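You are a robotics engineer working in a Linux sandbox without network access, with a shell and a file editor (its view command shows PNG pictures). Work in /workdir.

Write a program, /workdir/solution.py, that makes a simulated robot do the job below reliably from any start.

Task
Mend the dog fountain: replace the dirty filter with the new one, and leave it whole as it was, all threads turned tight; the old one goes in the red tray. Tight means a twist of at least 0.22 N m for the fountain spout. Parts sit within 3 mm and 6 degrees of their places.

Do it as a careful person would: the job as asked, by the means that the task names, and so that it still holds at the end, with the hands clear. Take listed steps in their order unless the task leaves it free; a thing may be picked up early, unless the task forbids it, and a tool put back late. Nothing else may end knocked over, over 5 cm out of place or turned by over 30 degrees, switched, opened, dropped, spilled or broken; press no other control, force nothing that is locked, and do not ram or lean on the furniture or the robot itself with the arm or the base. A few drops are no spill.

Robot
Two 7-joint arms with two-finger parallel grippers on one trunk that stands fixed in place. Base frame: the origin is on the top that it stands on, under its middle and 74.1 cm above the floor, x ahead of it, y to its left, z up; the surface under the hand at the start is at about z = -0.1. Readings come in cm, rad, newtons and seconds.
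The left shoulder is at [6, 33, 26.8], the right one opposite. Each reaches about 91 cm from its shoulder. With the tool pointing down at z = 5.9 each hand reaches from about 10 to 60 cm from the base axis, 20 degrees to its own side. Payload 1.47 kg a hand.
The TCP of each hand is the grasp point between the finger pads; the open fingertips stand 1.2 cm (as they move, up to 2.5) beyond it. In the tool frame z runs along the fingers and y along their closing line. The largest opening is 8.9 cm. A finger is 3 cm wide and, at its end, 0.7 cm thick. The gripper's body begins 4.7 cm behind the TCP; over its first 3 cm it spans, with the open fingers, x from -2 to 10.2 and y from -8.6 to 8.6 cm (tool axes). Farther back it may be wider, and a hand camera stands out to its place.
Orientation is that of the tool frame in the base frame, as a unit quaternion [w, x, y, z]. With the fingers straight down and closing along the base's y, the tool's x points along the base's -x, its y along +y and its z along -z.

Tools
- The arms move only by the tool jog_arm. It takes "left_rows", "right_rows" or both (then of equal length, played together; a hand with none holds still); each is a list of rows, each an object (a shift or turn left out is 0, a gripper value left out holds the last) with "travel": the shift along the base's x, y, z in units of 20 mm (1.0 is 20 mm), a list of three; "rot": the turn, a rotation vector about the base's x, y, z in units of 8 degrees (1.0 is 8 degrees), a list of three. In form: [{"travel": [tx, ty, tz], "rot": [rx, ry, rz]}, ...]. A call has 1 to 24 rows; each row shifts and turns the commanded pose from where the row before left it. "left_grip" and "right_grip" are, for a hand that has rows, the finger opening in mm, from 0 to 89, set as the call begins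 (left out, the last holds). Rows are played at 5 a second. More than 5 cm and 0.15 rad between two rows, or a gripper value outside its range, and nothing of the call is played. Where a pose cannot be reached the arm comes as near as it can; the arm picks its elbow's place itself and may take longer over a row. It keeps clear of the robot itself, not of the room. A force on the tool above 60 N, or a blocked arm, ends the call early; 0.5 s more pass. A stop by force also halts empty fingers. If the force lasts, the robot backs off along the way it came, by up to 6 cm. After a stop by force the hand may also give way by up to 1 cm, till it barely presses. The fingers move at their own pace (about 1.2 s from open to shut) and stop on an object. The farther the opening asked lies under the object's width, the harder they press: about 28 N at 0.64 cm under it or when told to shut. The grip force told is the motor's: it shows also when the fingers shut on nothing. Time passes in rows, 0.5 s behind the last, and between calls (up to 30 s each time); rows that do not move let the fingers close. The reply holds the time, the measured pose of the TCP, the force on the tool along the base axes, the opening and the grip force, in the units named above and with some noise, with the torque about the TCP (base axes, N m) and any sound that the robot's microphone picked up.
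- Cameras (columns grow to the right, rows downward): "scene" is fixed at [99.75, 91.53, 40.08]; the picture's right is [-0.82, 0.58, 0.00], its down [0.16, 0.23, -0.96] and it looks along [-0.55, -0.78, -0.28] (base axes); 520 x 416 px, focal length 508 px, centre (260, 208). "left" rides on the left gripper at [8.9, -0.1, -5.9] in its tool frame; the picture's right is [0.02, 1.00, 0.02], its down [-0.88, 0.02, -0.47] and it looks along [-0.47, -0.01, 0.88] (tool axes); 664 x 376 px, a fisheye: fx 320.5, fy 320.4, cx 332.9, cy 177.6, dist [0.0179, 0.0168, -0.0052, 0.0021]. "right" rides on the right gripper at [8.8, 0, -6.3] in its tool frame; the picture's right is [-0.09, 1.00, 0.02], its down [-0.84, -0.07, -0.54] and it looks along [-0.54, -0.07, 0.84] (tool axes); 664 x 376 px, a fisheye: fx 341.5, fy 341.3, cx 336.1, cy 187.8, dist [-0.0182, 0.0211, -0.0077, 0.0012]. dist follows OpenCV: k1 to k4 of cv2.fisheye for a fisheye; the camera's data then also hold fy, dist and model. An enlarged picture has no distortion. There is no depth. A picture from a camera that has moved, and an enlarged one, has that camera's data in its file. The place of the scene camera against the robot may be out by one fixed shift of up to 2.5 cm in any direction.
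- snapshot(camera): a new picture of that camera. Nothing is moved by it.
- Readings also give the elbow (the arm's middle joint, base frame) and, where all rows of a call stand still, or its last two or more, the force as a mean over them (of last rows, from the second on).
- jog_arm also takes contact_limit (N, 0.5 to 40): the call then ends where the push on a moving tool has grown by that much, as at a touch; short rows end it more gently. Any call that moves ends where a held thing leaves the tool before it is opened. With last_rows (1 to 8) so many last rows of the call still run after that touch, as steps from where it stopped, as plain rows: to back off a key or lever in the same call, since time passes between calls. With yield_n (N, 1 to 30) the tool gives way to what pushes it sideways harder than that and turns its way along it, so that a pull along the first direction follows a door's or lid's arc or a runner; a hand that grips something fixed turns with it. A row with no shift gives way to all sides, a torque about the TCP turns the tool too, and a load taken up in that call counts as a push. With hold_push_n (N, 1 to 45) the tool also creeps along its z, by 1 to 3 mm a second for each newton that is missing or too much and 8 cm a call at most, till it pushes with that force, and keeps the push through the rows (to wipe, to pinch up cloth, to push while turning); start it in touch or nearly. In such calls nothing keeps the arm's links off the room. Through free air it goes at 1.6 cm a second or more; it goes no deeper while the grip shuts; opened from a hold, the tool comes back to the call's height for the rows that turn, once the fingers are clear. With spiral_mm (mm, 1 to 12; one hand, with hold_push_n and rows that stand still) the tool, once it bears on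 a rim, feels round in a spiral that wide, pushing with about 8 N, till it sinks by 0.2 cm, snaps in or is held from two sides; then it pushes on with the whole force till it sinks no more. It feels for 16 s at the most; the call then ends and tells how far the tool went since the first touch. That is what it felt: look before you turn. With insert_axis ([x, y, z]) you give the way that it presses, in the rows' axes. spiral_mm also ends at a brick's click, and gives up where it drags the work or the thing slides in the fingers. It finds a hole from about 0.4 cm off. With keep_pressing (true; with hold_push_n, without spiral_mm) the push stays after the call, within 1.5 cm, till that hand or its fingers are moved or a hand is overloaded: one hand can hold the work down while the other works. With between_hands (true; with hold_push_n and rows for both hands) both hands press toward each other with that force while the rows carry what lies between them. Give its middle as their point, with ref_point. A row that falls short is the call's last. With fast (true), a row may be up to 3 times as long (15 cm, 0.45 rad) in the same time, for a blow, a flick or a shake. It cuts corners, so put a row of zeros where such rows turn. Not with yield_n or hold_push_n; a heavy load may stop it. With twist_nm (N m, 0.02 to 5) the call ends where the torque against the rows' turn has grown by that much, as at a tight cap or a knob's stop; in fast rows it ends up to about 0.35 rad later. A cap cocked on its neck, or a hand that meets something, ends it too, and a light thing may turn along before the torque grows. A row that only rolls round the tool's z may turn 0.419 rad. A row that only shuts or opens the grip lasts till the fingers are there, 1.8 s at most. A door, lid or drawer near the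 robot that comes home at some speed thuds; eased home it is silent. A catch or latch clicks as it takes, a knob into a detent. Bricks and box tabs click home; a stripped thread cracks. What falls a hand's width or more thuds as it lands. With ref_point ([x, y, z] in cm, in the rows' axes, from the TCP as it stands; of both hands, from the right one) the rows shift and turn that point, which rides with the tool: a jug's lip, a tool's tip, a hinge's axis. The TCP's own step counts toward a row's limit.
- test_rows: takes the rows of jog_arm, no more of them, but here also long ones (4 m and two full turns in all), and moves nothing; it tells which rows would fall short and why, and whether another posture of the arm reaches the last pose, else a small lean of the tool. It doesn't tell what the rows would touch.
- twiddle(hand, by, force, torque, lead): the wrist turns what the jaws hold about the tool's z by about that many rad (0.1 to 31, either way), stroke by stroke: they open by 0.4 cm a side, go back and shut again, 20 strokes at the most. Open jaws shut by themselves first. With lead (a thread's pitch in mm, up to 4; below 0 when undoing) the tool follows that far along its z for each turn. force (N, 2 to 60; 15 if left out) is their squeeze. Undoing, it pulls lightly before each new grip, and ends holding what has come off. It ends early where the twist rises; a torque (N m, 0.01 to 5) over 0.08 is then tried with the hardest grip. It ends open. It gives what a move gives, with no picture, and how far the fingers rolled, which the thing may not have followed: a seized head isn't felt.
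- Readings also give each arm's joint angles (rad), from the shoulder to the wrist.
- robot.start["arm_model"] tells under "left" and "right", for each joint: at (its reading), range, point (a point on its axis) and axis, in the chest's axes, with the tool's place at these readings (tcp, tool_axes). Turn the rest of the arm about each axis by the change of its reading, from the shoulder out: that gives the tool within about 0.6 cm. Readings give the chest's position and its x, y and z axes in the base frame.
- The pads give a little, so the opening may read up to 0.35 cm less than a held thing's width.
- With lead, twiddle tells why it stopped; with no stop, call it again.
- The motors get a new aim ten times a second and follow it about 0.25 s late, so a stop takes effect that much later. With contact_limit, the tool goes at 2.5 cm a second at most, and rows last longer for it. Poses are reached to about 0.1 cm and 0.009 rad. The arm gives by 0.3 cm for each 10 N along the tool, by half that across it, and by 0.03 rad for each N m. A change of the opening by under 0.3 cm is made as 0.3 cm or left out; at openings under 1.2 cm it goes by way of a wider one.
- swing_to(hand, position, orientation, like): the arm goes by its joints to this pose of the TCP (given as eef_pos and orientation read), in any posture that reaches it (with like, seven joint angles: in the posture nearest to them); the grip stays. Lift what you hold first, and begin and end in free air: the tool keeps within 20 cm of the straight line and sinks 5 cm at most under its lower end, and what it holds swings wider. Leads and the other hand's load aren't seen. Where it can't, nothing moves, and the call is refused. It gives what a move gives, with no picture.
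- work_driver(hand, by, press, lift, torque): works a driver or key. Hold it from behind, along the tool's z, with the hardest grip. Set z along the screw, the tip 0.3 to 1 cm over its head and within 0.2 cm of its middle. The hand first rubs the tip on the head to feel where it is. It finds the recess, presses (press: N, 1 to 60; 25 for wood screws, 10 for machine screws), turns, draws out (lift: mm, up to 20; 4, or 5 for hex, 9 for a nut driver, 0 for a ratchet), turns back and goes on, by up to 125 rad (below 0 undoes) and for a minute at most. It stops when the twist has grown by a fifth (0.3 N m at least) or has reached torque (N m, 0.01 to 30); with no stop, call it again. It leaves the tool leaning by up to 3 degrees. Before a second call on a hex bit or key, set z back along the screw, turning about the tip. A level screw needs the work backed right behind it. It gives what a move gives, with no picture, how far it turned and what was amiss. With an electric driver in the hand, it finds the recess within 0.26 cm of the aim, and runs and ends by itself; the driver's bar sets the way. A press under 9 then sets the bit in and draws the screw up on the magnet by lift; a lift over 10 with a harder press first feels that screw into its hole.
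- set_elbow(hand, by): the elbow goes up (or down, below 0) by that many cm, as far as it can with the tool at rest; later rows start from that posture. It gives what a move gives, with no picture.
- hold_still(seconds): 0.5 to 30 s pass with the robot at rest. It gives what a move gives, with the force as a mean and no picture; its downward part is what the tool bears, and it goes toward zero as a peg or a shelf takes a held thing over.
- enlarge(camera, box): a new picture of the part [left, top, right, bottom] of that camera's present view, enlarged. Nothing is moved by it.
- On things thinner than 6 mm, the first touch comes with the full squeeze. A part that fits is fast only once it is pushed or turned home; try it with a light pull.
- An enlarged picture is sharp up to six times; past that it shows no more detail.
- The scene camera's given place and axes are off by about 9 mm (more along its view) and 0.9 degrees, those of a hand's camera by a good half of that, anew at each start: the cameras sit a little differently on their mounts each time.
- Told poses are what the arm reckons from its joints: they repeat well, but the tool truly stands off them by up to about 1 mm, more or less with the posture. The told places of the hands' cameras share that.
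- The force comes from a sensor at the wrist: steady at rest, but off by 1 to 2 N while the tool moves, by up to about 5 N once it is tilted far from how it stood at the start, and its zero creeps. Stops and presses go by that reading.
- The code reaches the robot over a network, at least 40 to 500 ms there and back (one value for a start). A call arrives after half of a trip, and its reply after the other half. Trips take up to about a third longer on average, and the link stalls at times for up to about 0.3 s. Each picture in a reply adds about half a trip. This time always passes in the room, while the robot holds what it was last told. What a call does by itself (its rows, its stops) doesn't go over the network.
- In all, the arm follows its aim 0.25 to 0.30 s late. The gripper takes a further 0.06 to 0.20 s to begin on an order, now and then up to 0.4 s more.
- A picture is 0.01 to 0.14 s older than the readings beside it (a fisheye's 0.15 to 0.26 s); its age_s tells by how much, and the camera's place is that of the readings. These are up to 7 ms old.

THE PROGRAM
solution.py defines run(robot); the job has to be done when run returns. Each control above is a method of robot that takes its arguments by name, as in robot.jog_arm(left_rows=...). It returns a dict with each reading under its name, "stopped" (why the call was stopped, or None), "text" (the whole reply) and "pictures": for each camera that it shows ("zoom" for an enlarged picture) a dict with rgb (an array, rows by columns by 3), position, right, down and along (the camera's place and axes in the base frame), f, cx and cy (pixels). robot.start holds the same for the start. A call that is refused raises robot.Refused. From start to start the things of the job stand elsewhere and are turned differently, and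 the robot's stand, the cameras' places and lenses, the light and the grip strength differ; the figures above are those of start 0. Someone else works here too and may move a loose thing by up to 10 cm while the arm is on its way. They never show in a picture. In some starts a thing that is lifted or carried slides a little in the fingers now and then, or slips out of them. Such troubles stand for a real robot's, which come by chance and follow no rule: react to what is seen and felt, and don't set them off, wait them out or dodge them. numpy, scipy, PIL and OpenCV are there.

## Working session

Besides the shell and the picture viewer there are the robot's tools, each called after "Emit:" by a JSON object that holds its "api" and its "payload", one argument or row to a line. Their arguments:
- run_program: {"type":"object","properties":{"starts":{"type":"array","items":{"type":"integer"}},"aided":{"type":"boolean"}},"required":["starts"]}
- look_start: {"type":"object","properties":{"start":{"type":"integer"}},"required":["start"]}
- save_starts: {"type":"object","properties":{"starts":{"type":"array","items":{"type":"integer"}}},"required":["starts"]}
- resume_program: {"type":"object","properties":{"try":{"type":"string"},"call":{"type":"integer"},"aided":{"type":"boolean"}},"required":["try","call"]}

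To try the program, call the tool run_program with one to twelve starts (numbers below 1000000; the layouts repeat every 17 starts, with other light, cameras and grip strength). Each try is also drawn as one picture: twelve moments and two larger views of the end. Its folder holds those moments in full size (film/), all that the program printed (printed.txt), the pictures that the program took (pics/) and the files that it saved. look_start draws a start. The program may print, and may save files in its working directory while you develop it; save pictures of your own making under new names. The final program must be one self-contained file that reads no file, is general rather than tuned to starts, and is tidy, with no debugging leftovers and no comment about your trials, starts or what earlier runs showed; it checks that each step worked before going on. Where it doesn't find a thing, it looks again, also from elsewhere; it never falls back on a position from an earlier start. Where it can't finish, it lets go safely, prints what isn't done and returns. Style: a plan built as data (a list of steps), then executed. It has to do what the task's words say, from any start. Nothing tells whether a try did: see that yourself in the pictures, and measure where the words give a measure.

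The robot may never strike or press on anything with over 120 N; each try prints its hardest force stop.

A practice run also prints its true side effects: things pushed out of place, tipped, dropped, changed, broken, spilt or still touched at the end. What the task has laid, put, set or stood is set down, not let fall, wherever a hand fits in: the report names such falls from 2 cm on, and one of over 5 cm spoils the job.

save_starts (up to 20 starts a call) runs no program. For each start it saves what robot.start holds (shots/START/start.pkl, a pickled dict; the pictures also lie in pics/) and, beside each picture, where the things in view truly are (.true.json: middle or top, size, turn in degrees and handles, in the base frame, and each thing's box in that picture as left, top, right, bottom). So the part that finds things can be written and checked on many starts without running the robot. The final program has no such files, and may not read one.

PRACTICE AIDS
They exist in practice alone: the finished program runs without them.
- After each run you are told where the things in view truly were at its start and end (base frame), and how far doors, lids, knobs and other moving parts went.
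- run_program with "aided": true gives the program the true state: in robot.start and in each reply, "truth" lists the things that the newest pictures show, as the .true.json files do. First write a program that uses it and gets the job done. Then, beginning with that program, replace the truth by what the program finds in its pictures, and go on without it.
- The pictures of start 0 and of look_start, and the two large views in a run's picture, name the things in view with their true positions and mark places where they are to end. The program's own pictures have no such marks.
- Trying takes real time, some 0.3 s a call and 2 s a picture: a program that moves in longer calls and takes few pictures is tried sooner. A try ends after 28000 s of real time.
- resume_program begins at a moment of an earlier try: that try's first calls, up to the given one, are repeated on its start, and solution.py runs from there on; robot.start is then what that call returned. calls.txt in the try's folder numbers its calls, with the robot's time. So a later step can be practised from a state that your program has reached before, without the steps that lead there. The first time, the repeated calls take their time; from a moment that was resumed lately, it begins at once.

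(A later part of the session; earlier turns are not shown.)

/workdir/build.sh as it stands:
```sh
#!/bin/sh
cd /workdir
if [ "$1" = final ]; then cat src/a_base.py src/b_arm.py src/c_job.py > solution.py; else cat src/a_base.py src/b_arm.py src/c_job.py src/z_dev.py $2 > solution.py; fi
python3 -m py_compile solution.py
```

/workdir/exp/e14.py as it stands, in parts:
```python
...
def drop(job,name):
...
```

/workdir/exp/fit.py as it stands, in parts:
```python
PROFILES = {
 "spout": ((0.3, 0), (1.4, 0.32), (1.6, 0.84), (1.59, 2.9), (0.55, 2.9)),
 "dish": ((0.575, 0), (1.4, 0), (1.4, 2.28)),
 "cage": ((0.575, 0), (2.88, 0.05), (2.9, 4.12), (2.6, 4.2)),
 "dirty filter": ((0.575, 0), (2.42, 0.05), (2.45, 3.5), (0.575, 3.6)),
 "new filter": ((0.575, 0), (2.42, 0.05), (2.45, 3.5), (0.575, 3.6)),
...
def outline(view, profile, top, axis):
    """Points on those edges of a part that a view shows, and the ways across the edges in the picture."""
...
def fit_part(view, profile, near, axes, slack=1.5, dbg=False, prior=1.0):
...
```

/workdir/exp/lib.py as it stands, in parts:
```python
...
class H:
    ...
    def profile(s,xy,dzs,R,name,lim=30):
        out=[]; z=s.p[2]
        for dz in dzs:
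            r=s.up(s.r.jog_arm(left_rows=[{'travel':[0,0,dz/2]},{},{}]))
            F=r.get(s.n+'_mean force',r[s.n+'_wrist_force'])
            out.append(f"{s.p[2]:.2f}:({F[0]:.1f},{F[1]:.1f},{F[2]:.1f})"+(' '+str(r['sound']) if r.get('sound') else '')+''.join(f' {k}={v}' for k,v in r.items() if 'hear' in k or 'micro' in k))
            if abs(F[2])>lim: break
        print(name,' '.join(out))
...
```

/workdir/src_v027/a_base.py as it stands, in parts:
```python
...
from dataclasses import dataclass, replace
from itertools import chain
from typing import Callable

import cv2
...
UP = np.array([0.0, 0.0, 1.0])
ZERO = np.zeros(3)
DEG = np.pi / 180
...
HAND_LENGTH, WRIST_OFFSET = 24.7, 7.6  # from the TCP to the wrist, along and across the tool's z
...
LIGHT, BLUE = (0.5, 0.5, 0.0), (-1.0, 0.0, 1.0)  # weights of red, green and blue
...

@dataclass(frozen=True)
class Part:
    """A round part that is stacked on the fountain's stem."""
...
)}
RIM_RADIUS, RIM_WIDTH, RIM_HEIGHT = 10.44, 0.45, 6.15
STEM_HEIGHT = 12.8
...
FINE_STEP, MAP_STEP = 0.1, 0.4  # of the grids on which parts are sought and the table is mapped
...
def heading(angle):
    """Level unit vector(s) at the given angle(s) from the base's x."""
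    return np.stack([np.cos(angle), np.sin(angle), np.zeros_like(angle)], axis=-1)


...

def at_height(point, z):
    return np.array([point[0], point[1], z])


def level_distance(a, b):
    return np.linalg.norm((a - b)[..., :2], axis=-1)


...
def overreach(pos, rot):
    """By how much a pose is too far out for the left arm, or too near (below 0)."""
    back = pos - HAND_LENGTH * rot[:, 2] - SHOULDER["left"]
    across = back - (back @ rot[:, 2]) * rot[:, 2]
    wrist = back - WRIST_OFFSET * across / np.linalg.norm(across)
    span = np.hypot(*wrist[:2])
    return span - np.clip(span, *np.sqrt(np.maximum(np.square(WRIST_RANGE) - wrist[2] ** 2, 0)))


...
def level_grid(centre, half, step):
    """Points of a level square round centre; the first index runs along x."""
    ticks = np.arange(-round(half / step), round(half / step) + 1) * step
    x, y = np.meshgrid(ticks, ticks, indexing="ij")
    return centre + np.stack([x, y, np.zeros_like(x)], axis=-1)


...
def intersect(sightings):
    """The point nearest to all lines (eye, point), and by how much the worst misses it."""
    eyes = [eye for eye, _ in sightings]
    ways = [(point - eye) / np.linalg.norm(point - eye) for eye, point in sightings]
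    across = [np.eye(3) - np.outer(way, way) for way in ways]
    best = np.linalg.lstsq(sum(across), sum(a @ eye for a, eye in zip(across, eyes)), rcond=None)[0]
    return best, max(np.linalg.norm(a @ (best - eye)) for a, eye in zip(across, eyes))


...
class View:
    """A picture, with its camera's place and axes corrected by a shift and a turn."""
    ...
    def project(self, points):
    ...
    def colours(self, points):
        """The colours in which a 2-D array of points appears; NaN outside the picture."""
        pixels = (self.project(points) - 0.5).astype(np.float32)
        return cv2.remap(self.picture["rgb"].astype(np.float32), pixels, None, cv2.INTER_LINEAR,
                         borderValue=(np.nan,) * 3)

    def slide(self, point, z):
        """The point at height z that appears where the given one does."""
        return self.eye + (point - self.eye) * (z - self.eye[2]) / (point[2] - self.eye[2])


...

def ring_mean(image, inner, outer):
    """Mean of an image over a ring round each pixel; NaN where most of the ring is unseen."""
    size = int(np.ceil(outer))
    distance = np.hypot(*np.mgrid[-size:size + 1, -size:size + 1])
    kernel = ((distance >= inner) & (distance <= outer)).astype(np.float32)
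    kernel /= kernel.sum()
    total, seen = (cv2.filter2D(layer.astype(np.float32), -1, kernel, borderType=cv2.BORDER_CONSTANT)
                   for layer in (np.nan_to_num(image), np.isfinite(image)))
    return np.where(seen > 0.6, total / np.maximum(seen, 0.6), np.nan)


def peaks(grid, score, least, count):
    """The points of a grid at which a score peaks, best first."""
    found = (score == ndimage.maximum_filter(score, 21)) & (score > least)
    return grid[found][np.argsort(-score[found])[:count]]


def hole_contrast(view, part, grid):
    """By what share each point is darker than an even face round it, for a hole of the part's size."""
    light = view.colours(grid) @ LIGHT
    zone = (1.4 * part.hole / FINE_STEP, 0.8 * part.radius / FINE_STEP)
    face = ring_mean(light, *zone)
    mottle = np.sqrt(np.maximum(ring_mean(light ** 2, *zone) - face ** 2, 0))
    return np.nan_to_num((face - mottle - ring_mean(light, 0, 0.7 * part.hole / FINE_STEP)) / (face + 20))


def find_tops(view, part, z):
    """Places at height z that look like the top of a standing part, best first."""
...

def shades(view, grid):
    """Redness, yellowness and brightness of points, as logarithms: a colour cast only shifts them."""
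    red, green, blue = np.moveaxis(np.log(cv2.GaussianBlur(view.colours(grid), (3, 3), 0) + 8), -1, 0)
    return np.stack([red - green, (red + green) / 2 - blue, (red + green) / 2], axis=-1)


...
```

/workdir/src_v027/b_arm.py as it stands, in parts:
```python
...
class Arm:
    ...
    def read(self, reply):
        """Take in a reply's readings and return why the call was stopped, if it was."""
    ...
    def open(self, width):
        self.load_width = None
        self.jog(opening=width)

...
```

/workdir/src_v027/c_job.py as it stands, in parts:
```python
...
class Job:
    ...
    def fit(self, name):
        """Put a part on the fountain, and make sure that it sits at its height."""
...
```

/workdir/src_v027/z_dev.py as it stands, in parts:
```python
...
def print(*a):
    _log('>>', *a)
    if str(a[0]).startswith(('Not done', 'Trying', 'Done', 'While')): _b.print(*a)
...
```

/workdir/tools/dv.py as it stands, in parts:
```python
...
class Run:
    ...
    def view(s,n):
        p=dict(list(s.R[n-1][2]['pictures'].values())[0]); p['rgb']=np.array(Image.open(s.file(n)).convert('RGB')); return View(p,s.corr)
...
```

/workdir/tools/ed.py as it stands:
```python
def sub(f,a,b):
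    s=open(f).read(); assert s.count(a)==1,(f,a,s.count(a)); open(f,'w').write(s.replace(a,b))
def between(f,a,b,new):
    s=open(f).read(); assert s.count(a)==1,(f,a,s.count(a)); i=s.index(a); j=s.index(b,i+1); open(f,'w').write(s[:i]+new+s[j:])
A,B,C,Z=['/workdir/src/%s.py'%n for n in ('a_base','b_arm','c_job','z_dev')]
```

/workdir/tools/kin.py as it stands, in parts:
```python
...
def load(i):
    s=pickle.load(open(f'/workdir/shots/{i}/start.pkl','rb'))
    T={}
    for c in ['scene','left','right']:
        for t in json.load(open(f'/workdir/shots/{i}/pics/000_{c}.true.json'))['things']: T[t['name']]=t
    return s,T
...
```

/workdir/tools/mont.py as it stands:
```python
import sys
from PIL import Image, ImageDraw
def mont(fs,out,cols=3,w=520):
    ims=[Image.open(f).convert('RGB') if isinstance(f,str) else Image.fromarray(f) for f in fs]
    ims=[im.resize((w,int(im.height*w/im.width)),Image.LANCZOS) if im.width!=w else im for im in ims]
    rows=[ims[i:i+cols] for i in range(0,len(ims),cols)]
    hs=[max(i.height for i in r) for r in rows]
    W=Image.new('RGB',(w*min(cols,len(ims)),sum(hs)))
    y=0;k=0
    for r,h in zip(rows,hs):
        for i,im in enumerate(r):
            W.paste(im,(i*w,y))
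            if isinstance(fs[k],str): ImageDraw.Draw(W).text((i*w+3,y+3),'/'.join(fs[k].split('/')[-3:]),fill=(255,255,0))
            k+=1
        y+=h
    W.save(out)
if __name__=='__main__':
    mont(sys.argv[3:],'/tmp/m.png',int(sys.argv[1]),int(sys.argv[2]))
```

```bash
cd /workdir && ./build.sh final && cat > /tmp/t1.py <<'E'
exec(open('/workdir/tools/dv.py').read()); exec(open('/workdir/exp/fit.py').read())
import time
D=pickle.load(open('/tmp/drop.pkl','rb'))
def V(p): return View({**p['pic'],'rgb':np.array(Image.open(p['file']).convert('RGB'))},p['corr'])
AX=np.array([UP,-UP,*heading(np.arange(24)*15*DEG)])
ims=[]
for d in D:
    if d['part']=='dish': continue
    v=V(d['zoom']); prof=np.array(PROFILES[d['part']])*d['scale']; c=np.array(d['T']['centre'])
    t0=time.time(); s,sc=fit_part(v,prof,c+prof[-1,1]/2*UP+[0.5,-0.4,0],AX)
    cen=s.top-s.axis*prof[-1,1]/2
    print(d['run'],d['part'],'tilt',d['T']['tilt'],'->',round(np.degrees(np.arccos(s.axis[2]))),'err',cen-c,'sup %.2f sc %.2f'%(s.support,sc),'t %.1f'%(time.time()-t0),'z',round(c[2]-d['foot'][2],1),'d',round(level_distance(c,d['foot']),1))
    im=v.picture['rgb'].copy()
    for p in v.project(outline(v,prof,s.top,s.axis)[0]): cv2.circle(im,tuple(int(x) for x in p),5,(255,0,255),-1)
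    if d['T']['tilt']>5 or d['part']=='dirty filter': ims.append(cv2.resize(im,(200,200),interpolation=cv2.INTER_AREA))
while len(ims)%7: ims.append(ims[0]*0)
Image.fromarray(np.vstack([np.hstack(ims[i:i+7]) for i in range(0,len(ims),7)])).save('/tmp/a.png')
E
python3 /tmp/t1.py
```

```text
rt0 spout tilt 0 -> 92 err [ 2.04  0.46 -1.79] sup 0.59 sc 0.60 t 0.8 z 1.5 d 11.2
rt0 cage tilt 90 -> 91 err [-0.7   0.99 -0.92] sup 0.52 sc 0.65 t 0.6 z 3.5 d 5.9
rt0 dirty filter tilt 0 -> 2 err [-0.   -0.02 -0.02] sup 0.93 sc 0.94 t 0.6 z 1.8 d 15.3
rt0 new filter tilt 180 -> 1 err [-0.02  0.04  0.02] sup 0.94 sc 1.00 t 0.5 z 1.8 d 15.1
rt1 spout tilt 90 -> 83 err [ 1.06 -0.87  2.5 ] sup 0.59 sc 0.69 t 0.7 z 1.7 d 14.8
rt1 cage tilt 180 -> 179 err [-0.05  0.2  -0.08] sup 0.90 sc 0.99 t 0.5 z 2.3 d 23.9
rt1 dirty filter tilt 0 -> 1 err [-0.01  0.03 -0.04] sup 0.74 sc 0.75 t 0.6 z 2.0 d 13.9
t11 spout tilt 90 -> 90 err [0.24 0.18 0.39] sup 0.98 sc 0.77 t 0.7 z 1.6 d 24.8
t11 cage tilt 0 -> 0 err [0.09 0.17 0.19] sup 0.69 sc 0.69 t 0.6 z 2.0 d 12.4
t11 dirty filter tilt 0 -> 2 err [-0.02  0.19 -0.07] sup 0.91 sc 0.94 t 0.6 z 1.8 d 23.8
t11 new filter tilt 90 -> 87 err [0.78 0.08 0.84] sup 0.78 sc 0.90 t 0.6 z 2.4 d 16.6
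t16 spout tilt 180 -> 179 err [-0.11  0.06 -0.26] sup 0.89 sc 0.89 t 0.7 z 2.1 d 6.1
t16 cage tilt 0 -> 0 err [ 0.08 -0.07  0.15] sup 0.97 sc 1.00 t 0.6 z 2.1 d 20.8
t16 dirty filter tilt 62 -> 25 err [ 4.85 -0.22  6.64] sup 0.21 sc 0.59 t 0.6 z 3.2 d 19.8
t16 new filter tilt 180 -> 2 err [-0.02 -0.    0.08] sup 0.98 sc 1.00 t 0.6 z 1.8 d 14.2
rt2 spout tilt 180 -> 179 err [-0.    0.04 -0.21] sup 0.99 sc 1.00 t 0.7 z 1.3 d 30.3
rt2 cage tilt 0 -> 0 err [0.1  0.04 0.12] sup 0.96 sc 1.00 t 0.5 z 1.9 d 12.5
rt2 dirty filter tilt 180 -> 179 err [-0.01  0.02  0.07] sup 0.99 sc 0.97 t 0.6 z 2.0 d 28.0
rt2 new filter tilt 180 -> 179 err [0.06 0.1  0.07] sup 1.00 sc 1.00 t 0.3 z 2.0 d 41.1
rt4 spout tilt 0 -> 0 err [ 0.01 -0.02 -0.01] sup 0.98 sc 0.99 t 0.7 z 1.5 d 15.1
rt4 cage tilt 90 -> 88 err [-0.08  0.   -0.07] sup 0.61 sc 0.81 t 0.6 z 3.8 d 5.8
rt4 dirty filter tilt 90 -> 94 err [ 0.25 -0.41  0.73] sup 0.65 sc 0.90 t 0.6 z 3.0 d 23.7
rt4 new filter tilt 180 -> 1 err [0.12 0.04 0.25] sup 0.98 sc 1.00 t 0.6 z 2.0 d 26.8
rt5 spout tilt 180 -> 179 err [-0.02  0.06 -0.17] sup 0.94 sc 0.95 t 0.7 z 2.1 d 6.5
rt5 cage tilt 19 -> 19 err [ 0.19 -0.03  0.22] sup 0.87 sc 0.58 t 0.6 z 3.2 d 14.3
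rt5 dirty filter tilt 180 -> 179 err [-0.03  0.05  0.06] sup 0.91 sc 0.97 t 0.6 z 2.1 d 40.7
rt5 new filter tilt 0 -> 1 err [0.09 0.1  0.19] sup 0.97 sc 1.00 t 0.6 z 1.8 d 15.6
rt6 spout tilt 90 -> 90 err [0.21 0.02 0.52] sup 0.96 sc 0.61 t 0.7 z 1.6 d 16.7
rt6 cage tilt 90 -> 86 err [-0.27  0.06 -0.13] sup 0.63 sc 0.81 t 0.6 z 3.8 d 7.0
rt6 dirty filter tilt 0 -> 2 err [0.1  0.03 0.03] sup 0.89 sc 0.96 t 0.6 z 1.9 d 22.9
rt6 new filter tilt 0 -> 1 err [ 0.05 -0.03  0.34] sup 1.00 sc 1.00 t 0.6 z 1.9 d 28.3
rt7 spout tilt 180 -> 178 err [-0.06  0.04 -0.2 ] sup 1.00 sc 1.00 t 0.7 z 1.3 d 12.4
rt7 cage tilt 0 -> 0 err [0.03 0.07 0.11] sup 0.95 sc 1.00 t 0.6 z 1.9 d 15.4
rt7 dirty filter tilt 180 -> 2 err [-0.05  0.08 -0.01] sup 0.92 sc 0.94 t 0.7 z 1.6 d 23.7
rt7 new filter tilt 0 -> 179 err [-0.    0.09  0.01] sup 0.98 sc 1.00 t 0.6 z 1.6 d 17.9
rt9 spout tilt 90 -> 90 err [ 0.32 -0.11  0.8 ] sup 0.90 sc 0.64 t 0.6 z 1.7 d 23.0
rt9 cage tilt 0 -> 0 err [ 0.06 -0.05  0.19] sup 0.95 sc 1.00 t 0.6 z 2.2 d 14.4
rt9 dirty filter tilt 180 -> 179 err [ 0.01 -0.02 -0.02] sup 0.92 sc 0.98 t 0.6 z 2.3 d 36.4
rt9 new filter tilt 90 -> 90 err [ 0.6  -0.91 -1.38] sup 0.32 sc 0.63 t 0.6 z 2.6 d 20.6
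```

View /tmp/a.png

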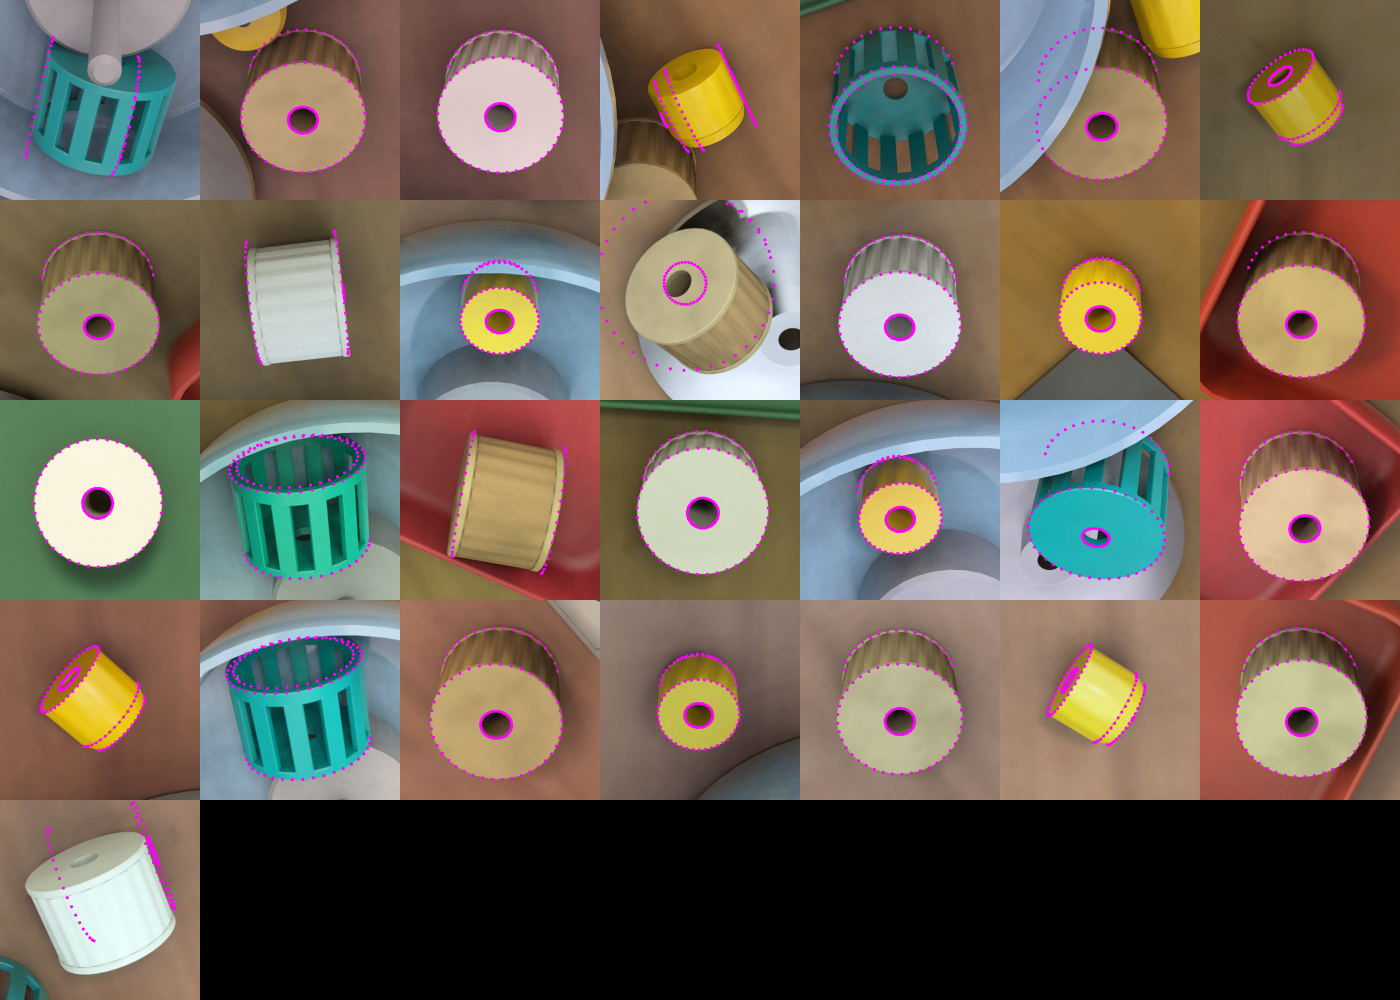

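```bash
cd /workdir && cat > exp/fit.py <<'E'
PROFILES = {
 "spout": ((0.3, 0), (1.4, 0.32), (1.6, 0.84), (1.59, 2.9), (0.55, 2.9)),
 "dish": ((0.575, 0), (1.4, 0), (1.4, 2.28)),
 "cage": ((0.575, 0), (2.88, 0.05), (2.9, 4.12), (2.6, 4.2)),
 "dirty filter": ((0.575, 0), (2.42, 0.05), (2.45, 3.5), (0.575, 3.6)),
 "new filter": ((0.575, 0), (2.42, 0.05), (2.45, 3.5), (0.575, 3.6)),
}
def unit(vectors):
    return vectors / (np.linalg.norm(vectors, axis=-1, keepdims=True) + 1e-12)

@dataclass
class Sighting:
    top: np.ndarray
    axis: np.ndarray
    support: float = 0.0

def outline(view, profile, top, axis):
    """Points on those edges of a part that a view shows, and the ways across the edges in the picture."""
    side = unit(np.cross(axis, view.eye - top))
    angles = np.linspace(0, 2 * np.pi, 40, endpoint=False)[:, None]
    spokes = np.cos(angles) * side + np.sin(angles) * np.cross(side, axis)
    radius, depth = profile.T[..., None, None]
    rings = top + radius * spokes - depth * axis
    faces = np.diff(depth, axis=0) * spokes + np.diff(radius, axis=0) * axis
    facing = np.pad(np.sum(faces * (view.eye - rings[1:]), axis=-1) > 0, ((1, 1), (0, 0)))
    shown = facing[1:] | facing[:-1]
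    points, ways = rings[shown], np.broadcast_to(np.cross(axis, spokes), rings.shape)[shown]
    wall = np.diff(profile[:, 1]).argmax()
    off_axis = np.cross(side, axis) @ (view.eye - top)
    count = int(16 * off_axis / np.linalg.norm(view.eye - top)) if off_axis > 2 * profile[wall, 0] else 0
    graze = min(profile[wall, 0] / off_axis, 1)
    for sign in (-1, 1):
        spoke = sign * np.sqrt(1 - graze ** 2) * side + graze * np.cross(side, axis)
        flank = top + np.linspace(profile[wall], profile[wall + 1], count) @ [spoke, -axis]
        points, ways = np.r_[points, flank], np.r_[ways, np.tile(axis, (count, 1))]
    pixels = view.project(points)
    inside = np.all((pixels > 0) & (pixels < view.picture["rgb"].shape[1::-1]), axis=-1)
    along = unit(view.project(points + 0.01 * ways) - pixels)
    return points[inside], along[inside] @ [[0, 1], [-1, 0]]

class Edges:
    def __init__(self, view, blur):
        image = cv2.GaussianBlur(np.sqrt(view.picture["rgb"].astype(np.float32) + 10), (0, 0), blur)
        x, y = (cv2.Sobel(image, -1, *order, scale=blur / 8) for order in ((1, 0), (0, 1)))
        self.tensor = np.stack([(x * x - y * y).sum(axis=2), 2 * (x * y).sum(axis=2)], axis=-1)
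    def strength(self, pixels, across):
        t = cv2.remap(self.tensor, (pixels - 0.5).astype(np.float32), None, cv2.INTER_LINEAR)
        x, y = across.T
        net = t[..., 0] * (x * x - y * y) + t[..., 1] * 2 * x * y
        return np.sqrt(np.maximum(3 * net - 2 * np.linalg.norm(t, axis=-1), 0))

def refine(view, edges, profile, top, axis, prior):
    pixel = np.linalg.norm(top - view.eye) / view.picture["f"]
    axis0 = axis
    for band in (0.3, 0.2, 0.12, 0.07):
        points, across = outline(view, profile, top, axis)
        offsets = np.linspace(-band, band, 31) / pixel
        pixels = view.project(points)
        strength = edges.strength(pixels + offsets[:, None, None] * across, across) * np.hanning(41)[5:-5, None]
        seen = strength.max(axis=0) > 0.1
        found = pixels + offsets[strength.argmax(axis=0), None] * across
        def misses(x):
            turn = Rotation.from_rotvec(x[3:])
            moved = top + x[:3] + turn.apply(points - top)
            return np.r_[np.sum((view.project(moved) - found) * across, axis=1) * pixel * seen, 0.3 * prior * x[3:]]
        fit = least_squares(misses, np.zeros(6), loss="cauchy", f_scale=band / 3)
        top, axis = top + fit.x[:3], Rotation.from_rotvec(fit.x[3:]).apply(axis)
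    return Sighting(top, axis, np.mean(seen & (np.abs(fit.fun[:-3]) < 0.04)))

def fit_part(view, profile, near, axes, slack=1.5, dbg=False, prior=1.0):
    sight = near - view.eye
    distance, height, radius = np.linalg.norm(sight), profile[-1, 1], profile[2, 0]
    pixel = distance / view.picture["f"]
    step = 0.15
    edges = Edges(view, 0.6 * step / pixel)
    ticks = np.arange(-slack, slack + 0.01, step)
    frame = np.array([*view.axes.T[:2], sight / radius])
    shifts = np.stack(np.meshgrid(ticks, ticks, np.arange(-2, 3) * radius / distance * 0.75), -1).reshape(-1, 3) @ frame
    found = []
    for axis in axes:
        top = near + (axis - axes[0]) * height / 2
        points, across = outline(view, profile, top, axis)
        score = np.tanh(edges.strength(view.project(points + shifts[:, None]), across) / 0.4).mean(axis=1)
        found.append((score.max(), top + shifts[score.argmax()], axis))
    found.sort(key=lambda x: -x[0])
    edges = Edges(view, max(1.5, view.picture["f"] / 1500))
    return max((refine(view, edges, profile, top, axis, prior) for _, top, axis in found[:6]), key=lambda s: s.support), found[0][0]
E
sed -i 's/^AX=.*/AX=np.array([UP,-UP,*heading(np.arange(36)*10*DEG)])/' /tmp/t1.py; python3 /tmp/t1.py | awk '{print}' | grep -v "sup \(0.9\|1.0\)"
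```

```text
rt0 spout tilt 0 -> 98 err [2.6  1.11 0.89] sup 0.48 sc 0.54 t 0.9 z 1.5 d 11.2
rt0 cage tilt 90 -> 91 err [0.07 0.01 0.17] sup 0.74 sc 0.59 t 0.8 z 3.5 d 5.9
rt1 dirty filter tilt 0 -> 179 err [-0.07  0.05 -0.12] sup 0.72 sc 0.69 t 0.8 z 2.0 d 13.9
t11 cage tilt 0 -> 0 err [0.08 0.17 0.17] sup 0.64 sc 0.64 t 0.8 z 2.0 d 12.4
t11 new filter tilt 90 -> 92 err [-0.16  0.11 -0.26] sup 0.85 sc 0.88 t 1.1 z 2.4 d 16.6
t16 spout tilt 180 -> 179 err [-0.13  0.07 -0.28] sup 0.89 sc 0.90 t 1.0 z 2.1 d 6.1
t16 dirty filter tilt 62 -> 87 err [-0.33 -0.2  -0.18] sup 0.39 sc 0.59 t 0.9 z 3.2 d 19.8
rt4 cage tilt 90 -> 88 err [-0.1   0.01 -0.12] sup 0.72 sc 0.83 t 1.1 z 3.8 d 5.8
rt4 dirty filter tilt 90 -> 93 err [-0.22  0.11 -0.45] sup 0.88 sc 0.81 t 1.0 z 3.0 d 23.7
rt5 cage tilt 19 -> 18 err [ 0.15 -0.02  0.16] sup 0.85 sc 0.57 t 0.9 z 3.2 d 14.3
rt6 cage tilt 90 -> 87 err [-0.18  0.03  0.02] sup 0.78 sc 0.84 t 0.9 z 3.8 d 7.0
rt9 new filter tilt 90 -> 92 err [ 0.17 -0.1   0.47] sup 0.84 sc 0.83 t 0.9 z 2.6 d 20.6
```

View /tmp/a.png

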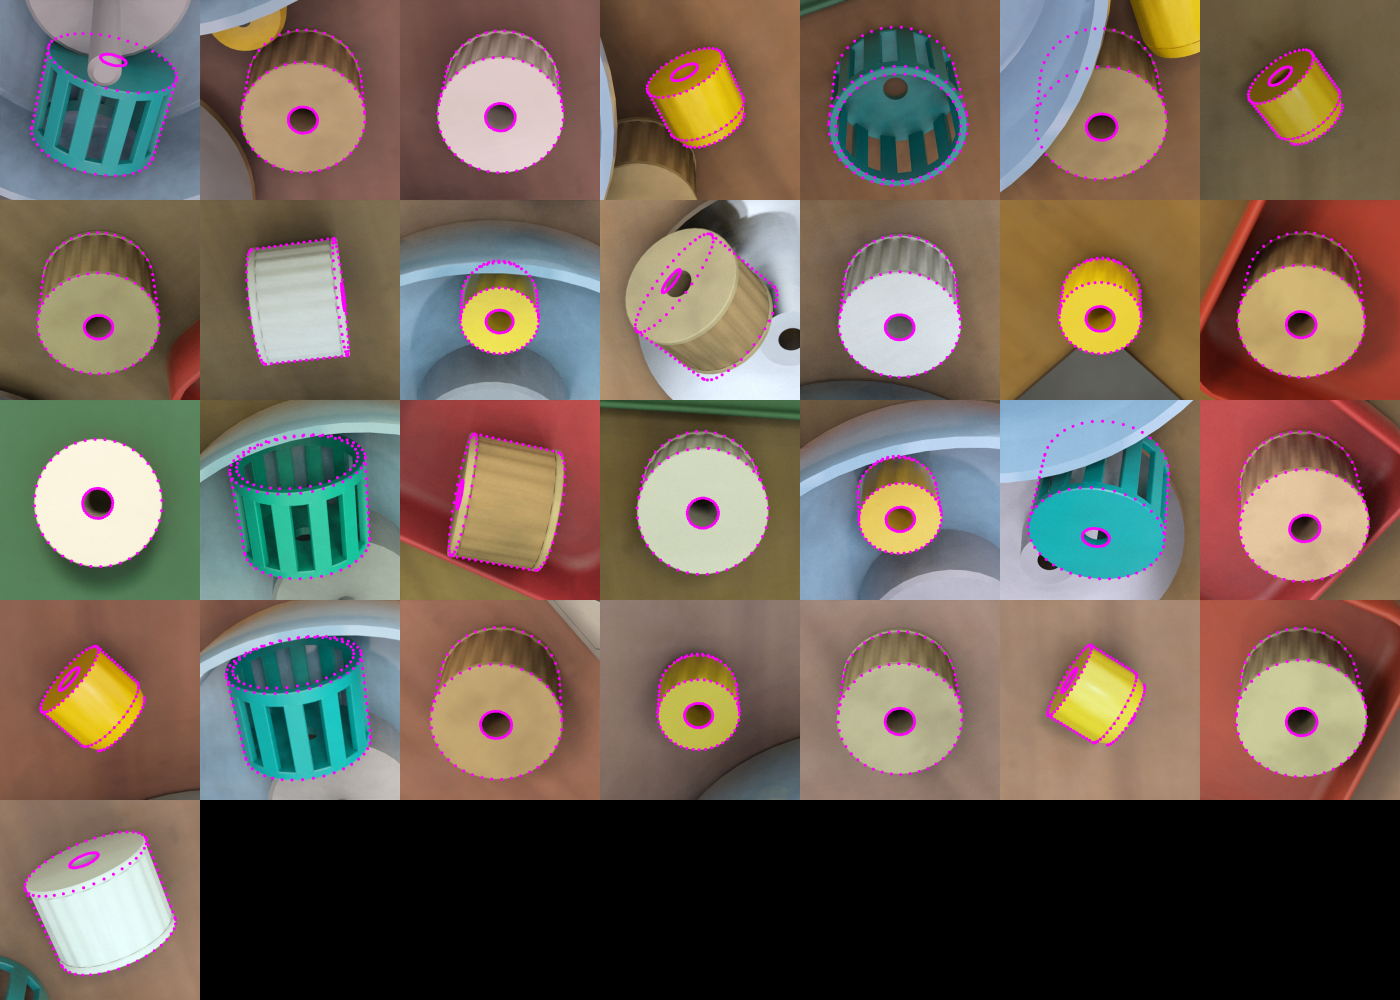

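```bash
cd /workdir && cat > /tmp/e.py <<'E'
exec(open('/workdir/tools/ed.py').read())
between(A,'@dataclass(frozen=True)\nclass Part:','RIM_RADIUS, RIM_WIDTH','''@dataclass(frozen=True, eq=False)
class Part:
    """A round part that is stacked on the fountain's stem."""
    name: str
    tint: Callable     # how strongly a colour speaks for it
    rings: np.ndarray  # radius and depth of its round edges, from the hole in its top outward and down
    radius: float      # where the fingers take it
    span: float        # largest radius
    height: float
    seat: float        # height of its top over the table in the whole fountain
    push: float        # most force with which it is brought down the stem
    above: float       # how far over its top the TCP stands when it is gripped

    def scaled(self, scale):
        sizes = ("rings", "radius", "span", "height", "seat")
        return replace(self, **{key: getattr(self, key) * scale for key in sizes})


# The fountain's proportions; its actual scale is measured.
SPOUT_RINGS = np.array([(0.3, 0), (1.4, 0.32), (1.6, 0.84), (1.59, 2.9), (0.55, 2.9)])
HUB_RINGS = np.array([(0.575, 0), (1.4, 0), (1.4, 2.28)])
CAGE_RINGS = np.array([(0.575, 0), (2.88, 0.05), (2.9, 4.12), (2.6, 4.2)])
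FILTER_RINGS = np.array([(0.575, 0), (2.42, 0.05), (2.44, 3.55), (0.575, 3.6)])
PARTS = {part.name: part for part in (
    Part("spout", yellow, SPOUT_RINGS, 1.6, 1.6, 2.9, 13.7, 7, 0.2),
    Part("dish", white, HUB_RINGS, 1.4, 6.8, 2.6, 10.8, 4, 0.8),
    Part("cage", teal, CAGE_RINGS, 2.9, 2.9, 4.2, 8.2, 4, 0.5),
    Part("dirty filter", tan, FILTER_RINGS, 2.45, 2.45, 3.6, 7.6, 30, 0.1),
    Part("new filter", white, FILTER_RINGS, 2.45, 2.45, 3.6, 7.6, 30, 0.2),
)}
''')
sub(A,'def at_height(point, z):','''def unit(vectors):
    return vectors / (np.linalg.norm(vectors, axis=-1, keepdims=True) + 1e-12)


def at_height(point, z):''')
sub(A,'''    ways = [(point - eye) / np.linalg.norm(point - eye) for eye, point in sightings]''','''    ways = [unit(point - eye) for eye, point in sightings]''')
sub(A,'''    across = back - (back @ rot[:, 2]) * rot[:, 2]
    wrist = back - WRIST_OFFSET * across / np.linalg.norm(across)
''','''    wrist = back - WRIST_OFFSET * unit(back - (back @ rot[:, 2]) * rot[:, 2])
''')
between(A,'@dataclass\nclass Circle:','def ring_mean','''@dataclass
class Rim:
    centre: np.ndarray
    radius: float
    support: float  # share of its round on which an edge lies


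def fit_rim(view, centre, radius, slack, give):
    """The bowl's rim within slack of a guess; give is the share by which the radius may be off."""
    ways = heading(np.linspace(0, 2 * np.pi, 360, endpoint=False))
    spokes = ways.reshape(-1, 5, 3).mean(axis=1)
    basis = np.c_[spokes[:, :2], np.ones(len(spokes))]
    step = np.linalg.norm(centre - view.eye) / view.picture["f"] / 2

    def edges(band, step):
        offsets = np.arange(-round(band / step), round(band / step) + 1) * step
        total = 0.0
        for edge in (radius, radius * (1 - RIM_WIDTH / RIM_RADIUS)):
            rings = view.colours(centre + ways[:, None] * (edge + offsets)[:, None])
            rings = rings.reshape(len(spokes), 5, -1, 3).mean(axis=1)
            slope = np.nan_to_num(ndimage.gaussian_filter1d(rings, 1.5, axis=1, order=1, mode="nearest"))
            total += np.sqrt(np.linalg.norm(slope, axis=2))
        return offsets, total

    while slack > 2 * step:
        coarse = max(step, slack / 10)
        offsets, strength = edges(2.5 * slack, coarse)
        ticks = np.linspace(-slack, slack, 15)
        trials = np.stack(np.meshgrid(ticks, ticks, ticks * min(1, give * radius / slack)), -1).reshape(-1, 3)
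        index = np.clip(np.rint((trials @ basis.T - offsets[0]) / coarse).astype(int), 0, len(offsets) - 1)
        best = trials[strength[np.arange(len(spokes)), index].sum(axis=1).argmax()]
        centre, radius, slack = centre + at_height(best, 0), radius + best[2], slack / 4

    offsets, strength = edges(7 * step, step)
    weight = (strength / (strength.max(axis=1, keepdims=True) + 1e-9)) ** 12
    seen = strength.max(axis=1) > max(0.4 * np.percentile(strength.max(axis=1), 75), 0.7)
    if seen.sum() < 12:
        return Rim(centre, radius, 0.0)
    found = weight[seen] @ offsets / weight[seen].sum(axis=1)
    limits = np.array([np.inf, np.inf, give * radius])
    fit = least_squares(lambda x: basis[seen] @ x - found, ZERO, bounds=(-limits, limits), loss="cauchy", f_scale=step)
    return Rim(centre + at_height(fit.x, 0), radius + fit.x[2], np.sum(np.abs(fit.fun) < 2 * step) / len(spokes))


@dataclass
class Pose:
    """Where a part's top is and which way it faces."""
    top: np.ndarray
    axis: np.ndarray


def outline(view, part, pose):
    """Points on those edges of a part that a view shows, and the ways across these edges in the picture."""
    top, axis = pose.top, pose.axis
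    side = unit(np.cross(axis, view.eye - top))
    front = np.cross(side, axis)
    spokes = heading(np.linspace(0, 2 * np.pi, 40, endpoint=False))[:, :2] @ [side, front]
    radius, depth = part.rings.T[..., None, None]
    rings = top + radius * spokes - depth * axis
    normals = np.diff(depth, axis=0) * spokes + np.diff(radius, axis=0) * axis
    facing = np.pad(np.sum(normals * (view.eye - rings[1:]), axis=-1) > 0, ((1, 1), (0, 0)))
    shown = facing[1:] | facing[:-1]
    points, ways = rings[shown], np.broadcast_to(np.cross(axis, spokes), rings.shape)[shown]

    off_axis = front @ (view.eye - top)
    if off_axis > 2 * part.radius:  # the two flanks of its wall show as well
        first = np.diff(part.rings[:, 1]).argmax()
        wall = np.linspace(*part.rings[first:first + 2], int(16 * front @ unit(view.eye - top)))
        for spoke in heading(np.arccos(part.radius / off_axis) * np.array([-1, 1]))[:, :2] @ [front, side]:
            points, ways = np.r_[points, top + wall @ [spoke, -axis]], np.r_[ways, np.tile(axis, (len(wall), 1))]

    pixels = view.project(points)
    inside = np.all((pixels > 0) & (pixels < view.picture["rgb"].shape[1::-1]), axis=-1)
    return points[inside], unit(view.project(points + 0.01 * ways) - pixels)[inside] @ [[0, 1], [-1, 0]]


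class Edges:
    """The edges of a view, after a blur of so many pixels."""

    def __init__(self, view, blur):
        image = cv2.GaussianBlur(np.sqrt(view.picture["rgb"].astype(np.float32) + 10), (0, 0), blur)
        x, y = (cv2.Sobel(image, -1, *order, scale=blur / 8) for order in ((1, 0), (0, 1)))
        self.tensor = np.stack([(x * x - y * y).sum(axis=2), 2 * (x * y).sum(axis=2)], axis=-1)

    def strength(self, pixels, across):
        """How strongly the colour changes at a 2-D array of pixels, if it does so in about the given ways."""
        tensor = cv2.remap(self.tensor, (pixels - 0.5).astype(np.float32), None, cv2.INTER_LINEAR)
        x, y = across.T
        aligned = tensor[..., 0] * (x * x - y * y) + tensor[..., 1] * 2 * x * y
        return np.sqrt(np.maximum(3 * aligned - 2 * np.linalg.norm(tensor, axis=-1), 0))


def snap_to_edges(view, edges, part, pose):
    """Refine a part's pose; return the share of its outline that then lies on edges, and the pose."""
    pixel = np.linalg.norm(pose.top - view.eye) / view.picture["f"]
    stiffness = 0.1 / (1.02 - (unit(pose.top - view.eye) @ pose.axis) ** 2)  # seen end-on, a lean hardly shows

    def misses(change):
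        moved = pose.top + change[:3] + Rotation.from_rotvec(change[3:]).apply(points - pose.top)
        return np.r_[np.sum((view.project(moved) - found) * across, axis=1) * pixel * seen, stiffness * change[3:]]

    for band in (0.3, 0.2, 0.12, 0.07):
        points, across = outline(view, part, pose)
        if len(points) < 40:
            return 0.0, pose
        pixels, offsets = view.project(points), np.linspace(-band, band, 31) / pixel
        strength = edges.strength(pixels + offsets[:, None, None] * across, across) * np.hanning(41)[5:-5, None]
        found, seen = pixels + offsets[strength.argmax(axis=0), None] * across, strength.max(axis=0) > 0.1
        fit = least_squares(misses, np.zeros(6), loss="cauchy", f_scale=band / 3)
        pose = Pose(pose.top + fit.x[:3], Rotation.from_rotvec(fit.x[3:]).apply(pose.axis))
    return np.mean(seen & (np.abs(fit.fun[:-3]) < 0.04)), pose


def fit_part(view, part, middle, axes, slack):
    """The pose in which an enlarged view shows a part, near one of the axes and within slack of a place; or None."""
    step, sight = 0.15, middle - view.eye
    ticks = np.arange(-slack, slack + step / 2, step)
    shifts = np.stack(np.meshgrid(ticks, ticks, np.linspace(-0.15, 0.15, 7)), -1).reshape(-1, 3)
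    shifts = shifts @ [*view.axes.T[:2], sight]
    edges = Edges(view, 0.6 * step * view.picture["f"] / np.linalg.norm(sight))
    trials = []
    for axis in axes:
        top = middle + axis * part.height / 2
        points, across = outline(view, part, Pose(top, axis))
        if len(points) >= 40:
            score = np.tanh(edges.strength(view.project(points + shifts[:, None]), across) / 0.4).mean(axis=1)
            trials.append((score.max(), Pose(top + shifts[score.argmax()], axis)))
    edges = Edges(view, 1.5)
    fits = [snap_to_edges(view, edges, part, pose) for _, pose in sorted(trials, key=itemgetter(0))[-6:]]
    return max([(0.55, None), *fits], key=itemgetter(0))[1]


''')
between(A,'def hole_contrast','def shades','''def hole_contrast(view, part, grid):
    """By what share each point is darker than an even face round it, for a hole of the part's size."""
    light, hole = view.colours(grid) @ LIGHT, part.rings[0, 0]
    zone = (1.4 * hole / FINE_STEP, 0.8 * part.radius / FINE_STEP)
    face = ring_mean(light, *zone)
    mottle = np.sqrt(np.maximum(ring_mean(light ** 2, *zone) - face ** 2, 0))
    return np.nan_to_num((face - mottle - ring_mean(light, 0, 0.7 * hole / FINE_STEP)) / (face + 20))


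''')
sub(A,'from itertools import chain\n','from itertools import chain\nfrom operator import itemgetter\n')
E
python3 /tmp/e.py; cat > /tmp/t2.py <<'E'
exec(open('/workdir/tools/dv.py').read())
D=pickle.load(open('/tmp/drop.pkl','rb'))
def V(p): return View({**p['pic'],'rgb':np.array(Image.open(p['file']).convert('RGB'))},p['corr'])
def spots(view,part,z):
    grid = level_grid(at_height(view.eye, z), 40, FINE_STEP)
    tint = part.tint(*np.moveaxis(view.colours(grid), -1, 0))
    edge = part.span + 0.2 * part.height
    body = np.nan_to_num(ring_mean(tint, 0, 0.9 * part.span / FINE_STEP) - ring_mean(tint, edge / FINE_STEP, (edge + 1) / FINE_STEP))
    hole=hole_contrast(view, part, grid+part.height/2*UP)
    return grid,body,hole
O=[]
for d in D:
    part=PARTS[d['part']].scaled(d['scale']); c=np.array(d['T']['centre']); z=d['foot'][2]+part.height/2+0.2; row=[]
    for p in [d['wide']]+d['looks']:
        v=V(p); g,b,h=spots(v,part,z); t=v.slide(c,z)
        px=v.project(c); vis=np.all((px>10)&(px<(654,366)))
        s=np.maximum(b,0)*(1+2*np.clip(h/0.2,0,1))+200*np.maximum(h,0)
        P=peaks(g,s,15,12); e=level_distance(P,t) if len(P) else np.array([9]); k=np.where(e<1.5)[0]
        i=level_distance(g,t)<1
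        row.append('%s%s(%3d,%2d)'%(' ' if vis else 'x',k[0] if len(k) else '-',b[i].max() if i.any() else 0,100*h[i].max() if i.any() else 0))
    O.append((d['part'],d['run'],d['T']['tilt'],' '.join(row)))
for o in sorted(O): print(o[0][:5],o[1],'%3d'%o[2],o[3])
E
python3 /tmp/t2.py
```

```text
cage rt0  90  0( 78, 9)  0( 94, 9) x-(  0, 0)  0( 77,25)  0( 93,22)
cage rt1 180  1( 88, 5) x-(  0, 0)  -( 34,-5) x-(  0, 0)  0( 61, 8)
cage rt2   0  0(148,51)  0(115,60) x2(129, 0)  1( 84,46)  0(124,43)
cage rt4  90  -(102,10)  1( 82, 5)  0(105,10) x-(  0, 0)  0(108,18)
cage rt5  19  0(101,20)  0(114,32) x-(  0, 0)  0(119,20)  -( 52,-3)
cage rt6  90  -(110,11)  0( 83,12)  1( 91,12) x-(  0, 0)  -( 93,-9)
cage rt7   0  0(115,64)  0( 99,60) x-(  0, 0)  0(108,65)  -(  5,-2)
cage rt9   0  0(129,61) x-(  0, 0)  0(124,51) x-(  0, 0)  0( 98,66)
cage t11   0  0(103,53)  0(117,54) x-(  0, 0)  0(130,59)  0(120,50)
cage t16   0  0(131,61)  0(127,55) x-(  0, 0)  0(133,51)  0(114,17)
dirty rt0   0  0(104,58)  0(110,53) x-(  0, 0)  0(101,67)  0(103, 9)
dirty rt1   0  0( 51,50)  1( 33,59) x-(  0, 0)  0( 70,55)  -( -3,-6)
dirty rt2 180  0(149,61)  0(134,35) x-(  0, 0)  0(157,54) x-(  0, 0)
dirty rt4  90  2( 98,-7)  1( 81,-8) x-(  0, 0)  2(103,-9)  -( 43,-10)
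dirty rt5 180  0(142,64)  -(  0, 0) x-(  0, 0)  0(124,54) x-(  0, 0)
dirty rt6   0  0( 82,57)  0( 75,57) x-(  0, 0) x-(  0, 0)  0( 73,38)
dirty rt7 180  0( 74,58)  1( 74,56) x-(  0, 0)  0( 81,75)  1(100,61)
dirty rt9 180  0(166,64)  1(  0, 6) x-(  0, 0)  0(136,59) x-(  0, 0)
dirty t11   0  0( 68,55)  0( 65,43) x-(  0, 0)  0( 66,67)  -( 28,-3)
dirty t16  62  -(103, 0)  2( 88, 3) x-(  0, 0)  7( 75, 0)  -(119, 0)
dish rt0   0  0(117,76)  0(107,68) x-(  0, 0)  0( 90,61)  0(127,63)
dish rt1   0  0(142,75) x-(  0, 0)  0(145,71) x-(  0, 0)  0(132,62)
dish rt2   0  0(120,69) x-(  0, 0)  0( 91,58)  3(  0,49)  0(128,50)
dish rt4   0  0(126,76)  0( 97,71) x-(  0, 0)  0(101,62)  0(115,69)
dish rt5   0  0( 51,52)  0( 58,46) x-(  0, 0)  0( 76,36)  0( 61,63)
dish rt6   0  0( 75,71)  0( 81,62) x-(  0, 0)  0( 93,64)  0( 49,14)
dish rt7   0  0( 93,75)  0( 85,72) x-(  0, 0)  0( 68,72)  0( 98,74)
dish rt9   0  0( 97,74)  0( 96,68) x-(  0, 0)  0( 90,67)  0( 66,63)
dish t11   0  0( 80,70)  0( 77,60) x-(  0, 0)  0( 70,64)  -(  0, 0)
dish t16   0  0( 64,73)  0( 66,65) x-(  0, 0)  0( 61,55)  0( 82,54)
new f rt0 180  0(124,49) x-(  0, 0)  0(129,58) x-(  0, 0)  0(134,57)
new f rt2 180  0(135,67) x-(  0, 0)  0(131,53) x-(  0, 0)  0(121,44)
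new f rt4 180  0(154,59) x-(  0, 0)  0(150,71) x-(  0, 0)  0(134,58)
new f rt5   0  0(160,41) x-(  0, 0)  0(152,46) x-(  0, 0)  0(136,62)
new f rt6   0  0(109,48) x-(  0, 0)  0(104,55) x-(  0, 0)  0(113,47)
new f rt7   0  0(123,55) x-(  0, 0)  0(136,56) x-(  0, 0)  0(129,65)
new f rt9  90  1(135,-3) x-(  0, 0)  2(111,-10) x-(  0, 0)  3(122,-8)
new f t11  90  2(129,-5) x-(  0, 0)  -( 25, 3) x-(  0, 0)  2(122,-6)
new f t16 180  0(136,55) x-(  0, 0)  0(136,49) x-(  0, 0)  0(127,54)
spout rt0   0  -( 16,-8)  0( 56,32) x-(  0, 0)  0( 46,26)  -( 45,-6)
spout rt1  90  3(123,-11)  2(150,-12) x-(  0, 0)  1(138,-9)  -( 16,-7)
spout rt2 180  0( 70,44)  0( 82,29) x-(  0, 0)  0( 80,34) x-(  0, 0)
spout rt4   0  0(111,41) x-(  0, 0)  0( 77,37) x-(  0, 0)  0( 64,32)
spout rt5 180  0(159,37)  0(128,54)  0(163,38)  0(129,49)  0(135,53)
spout rt6  90  0(148,-4) x-(  0, 0)  1(118,-6) x-(  0, 0)  0(153,-5)
spout rt7 180  0( 92,42)  0( 82,55)  0( 90,48) x-(  0, 0)  0( 86,53)
spout rt9  90  5( 99,-5) x-(  0, 0)  2(120,-4) x-(  0, 0)  5( 95,-7)
spout t11  90  6( 70,-7)  10( 61,-3)  5( 67,-3) x-(  0, 0)  4( 75,-6)
spout t16 180  0(177,42)  0(147,50)  0(175,41)  0(143,46)  0(161,48)
```

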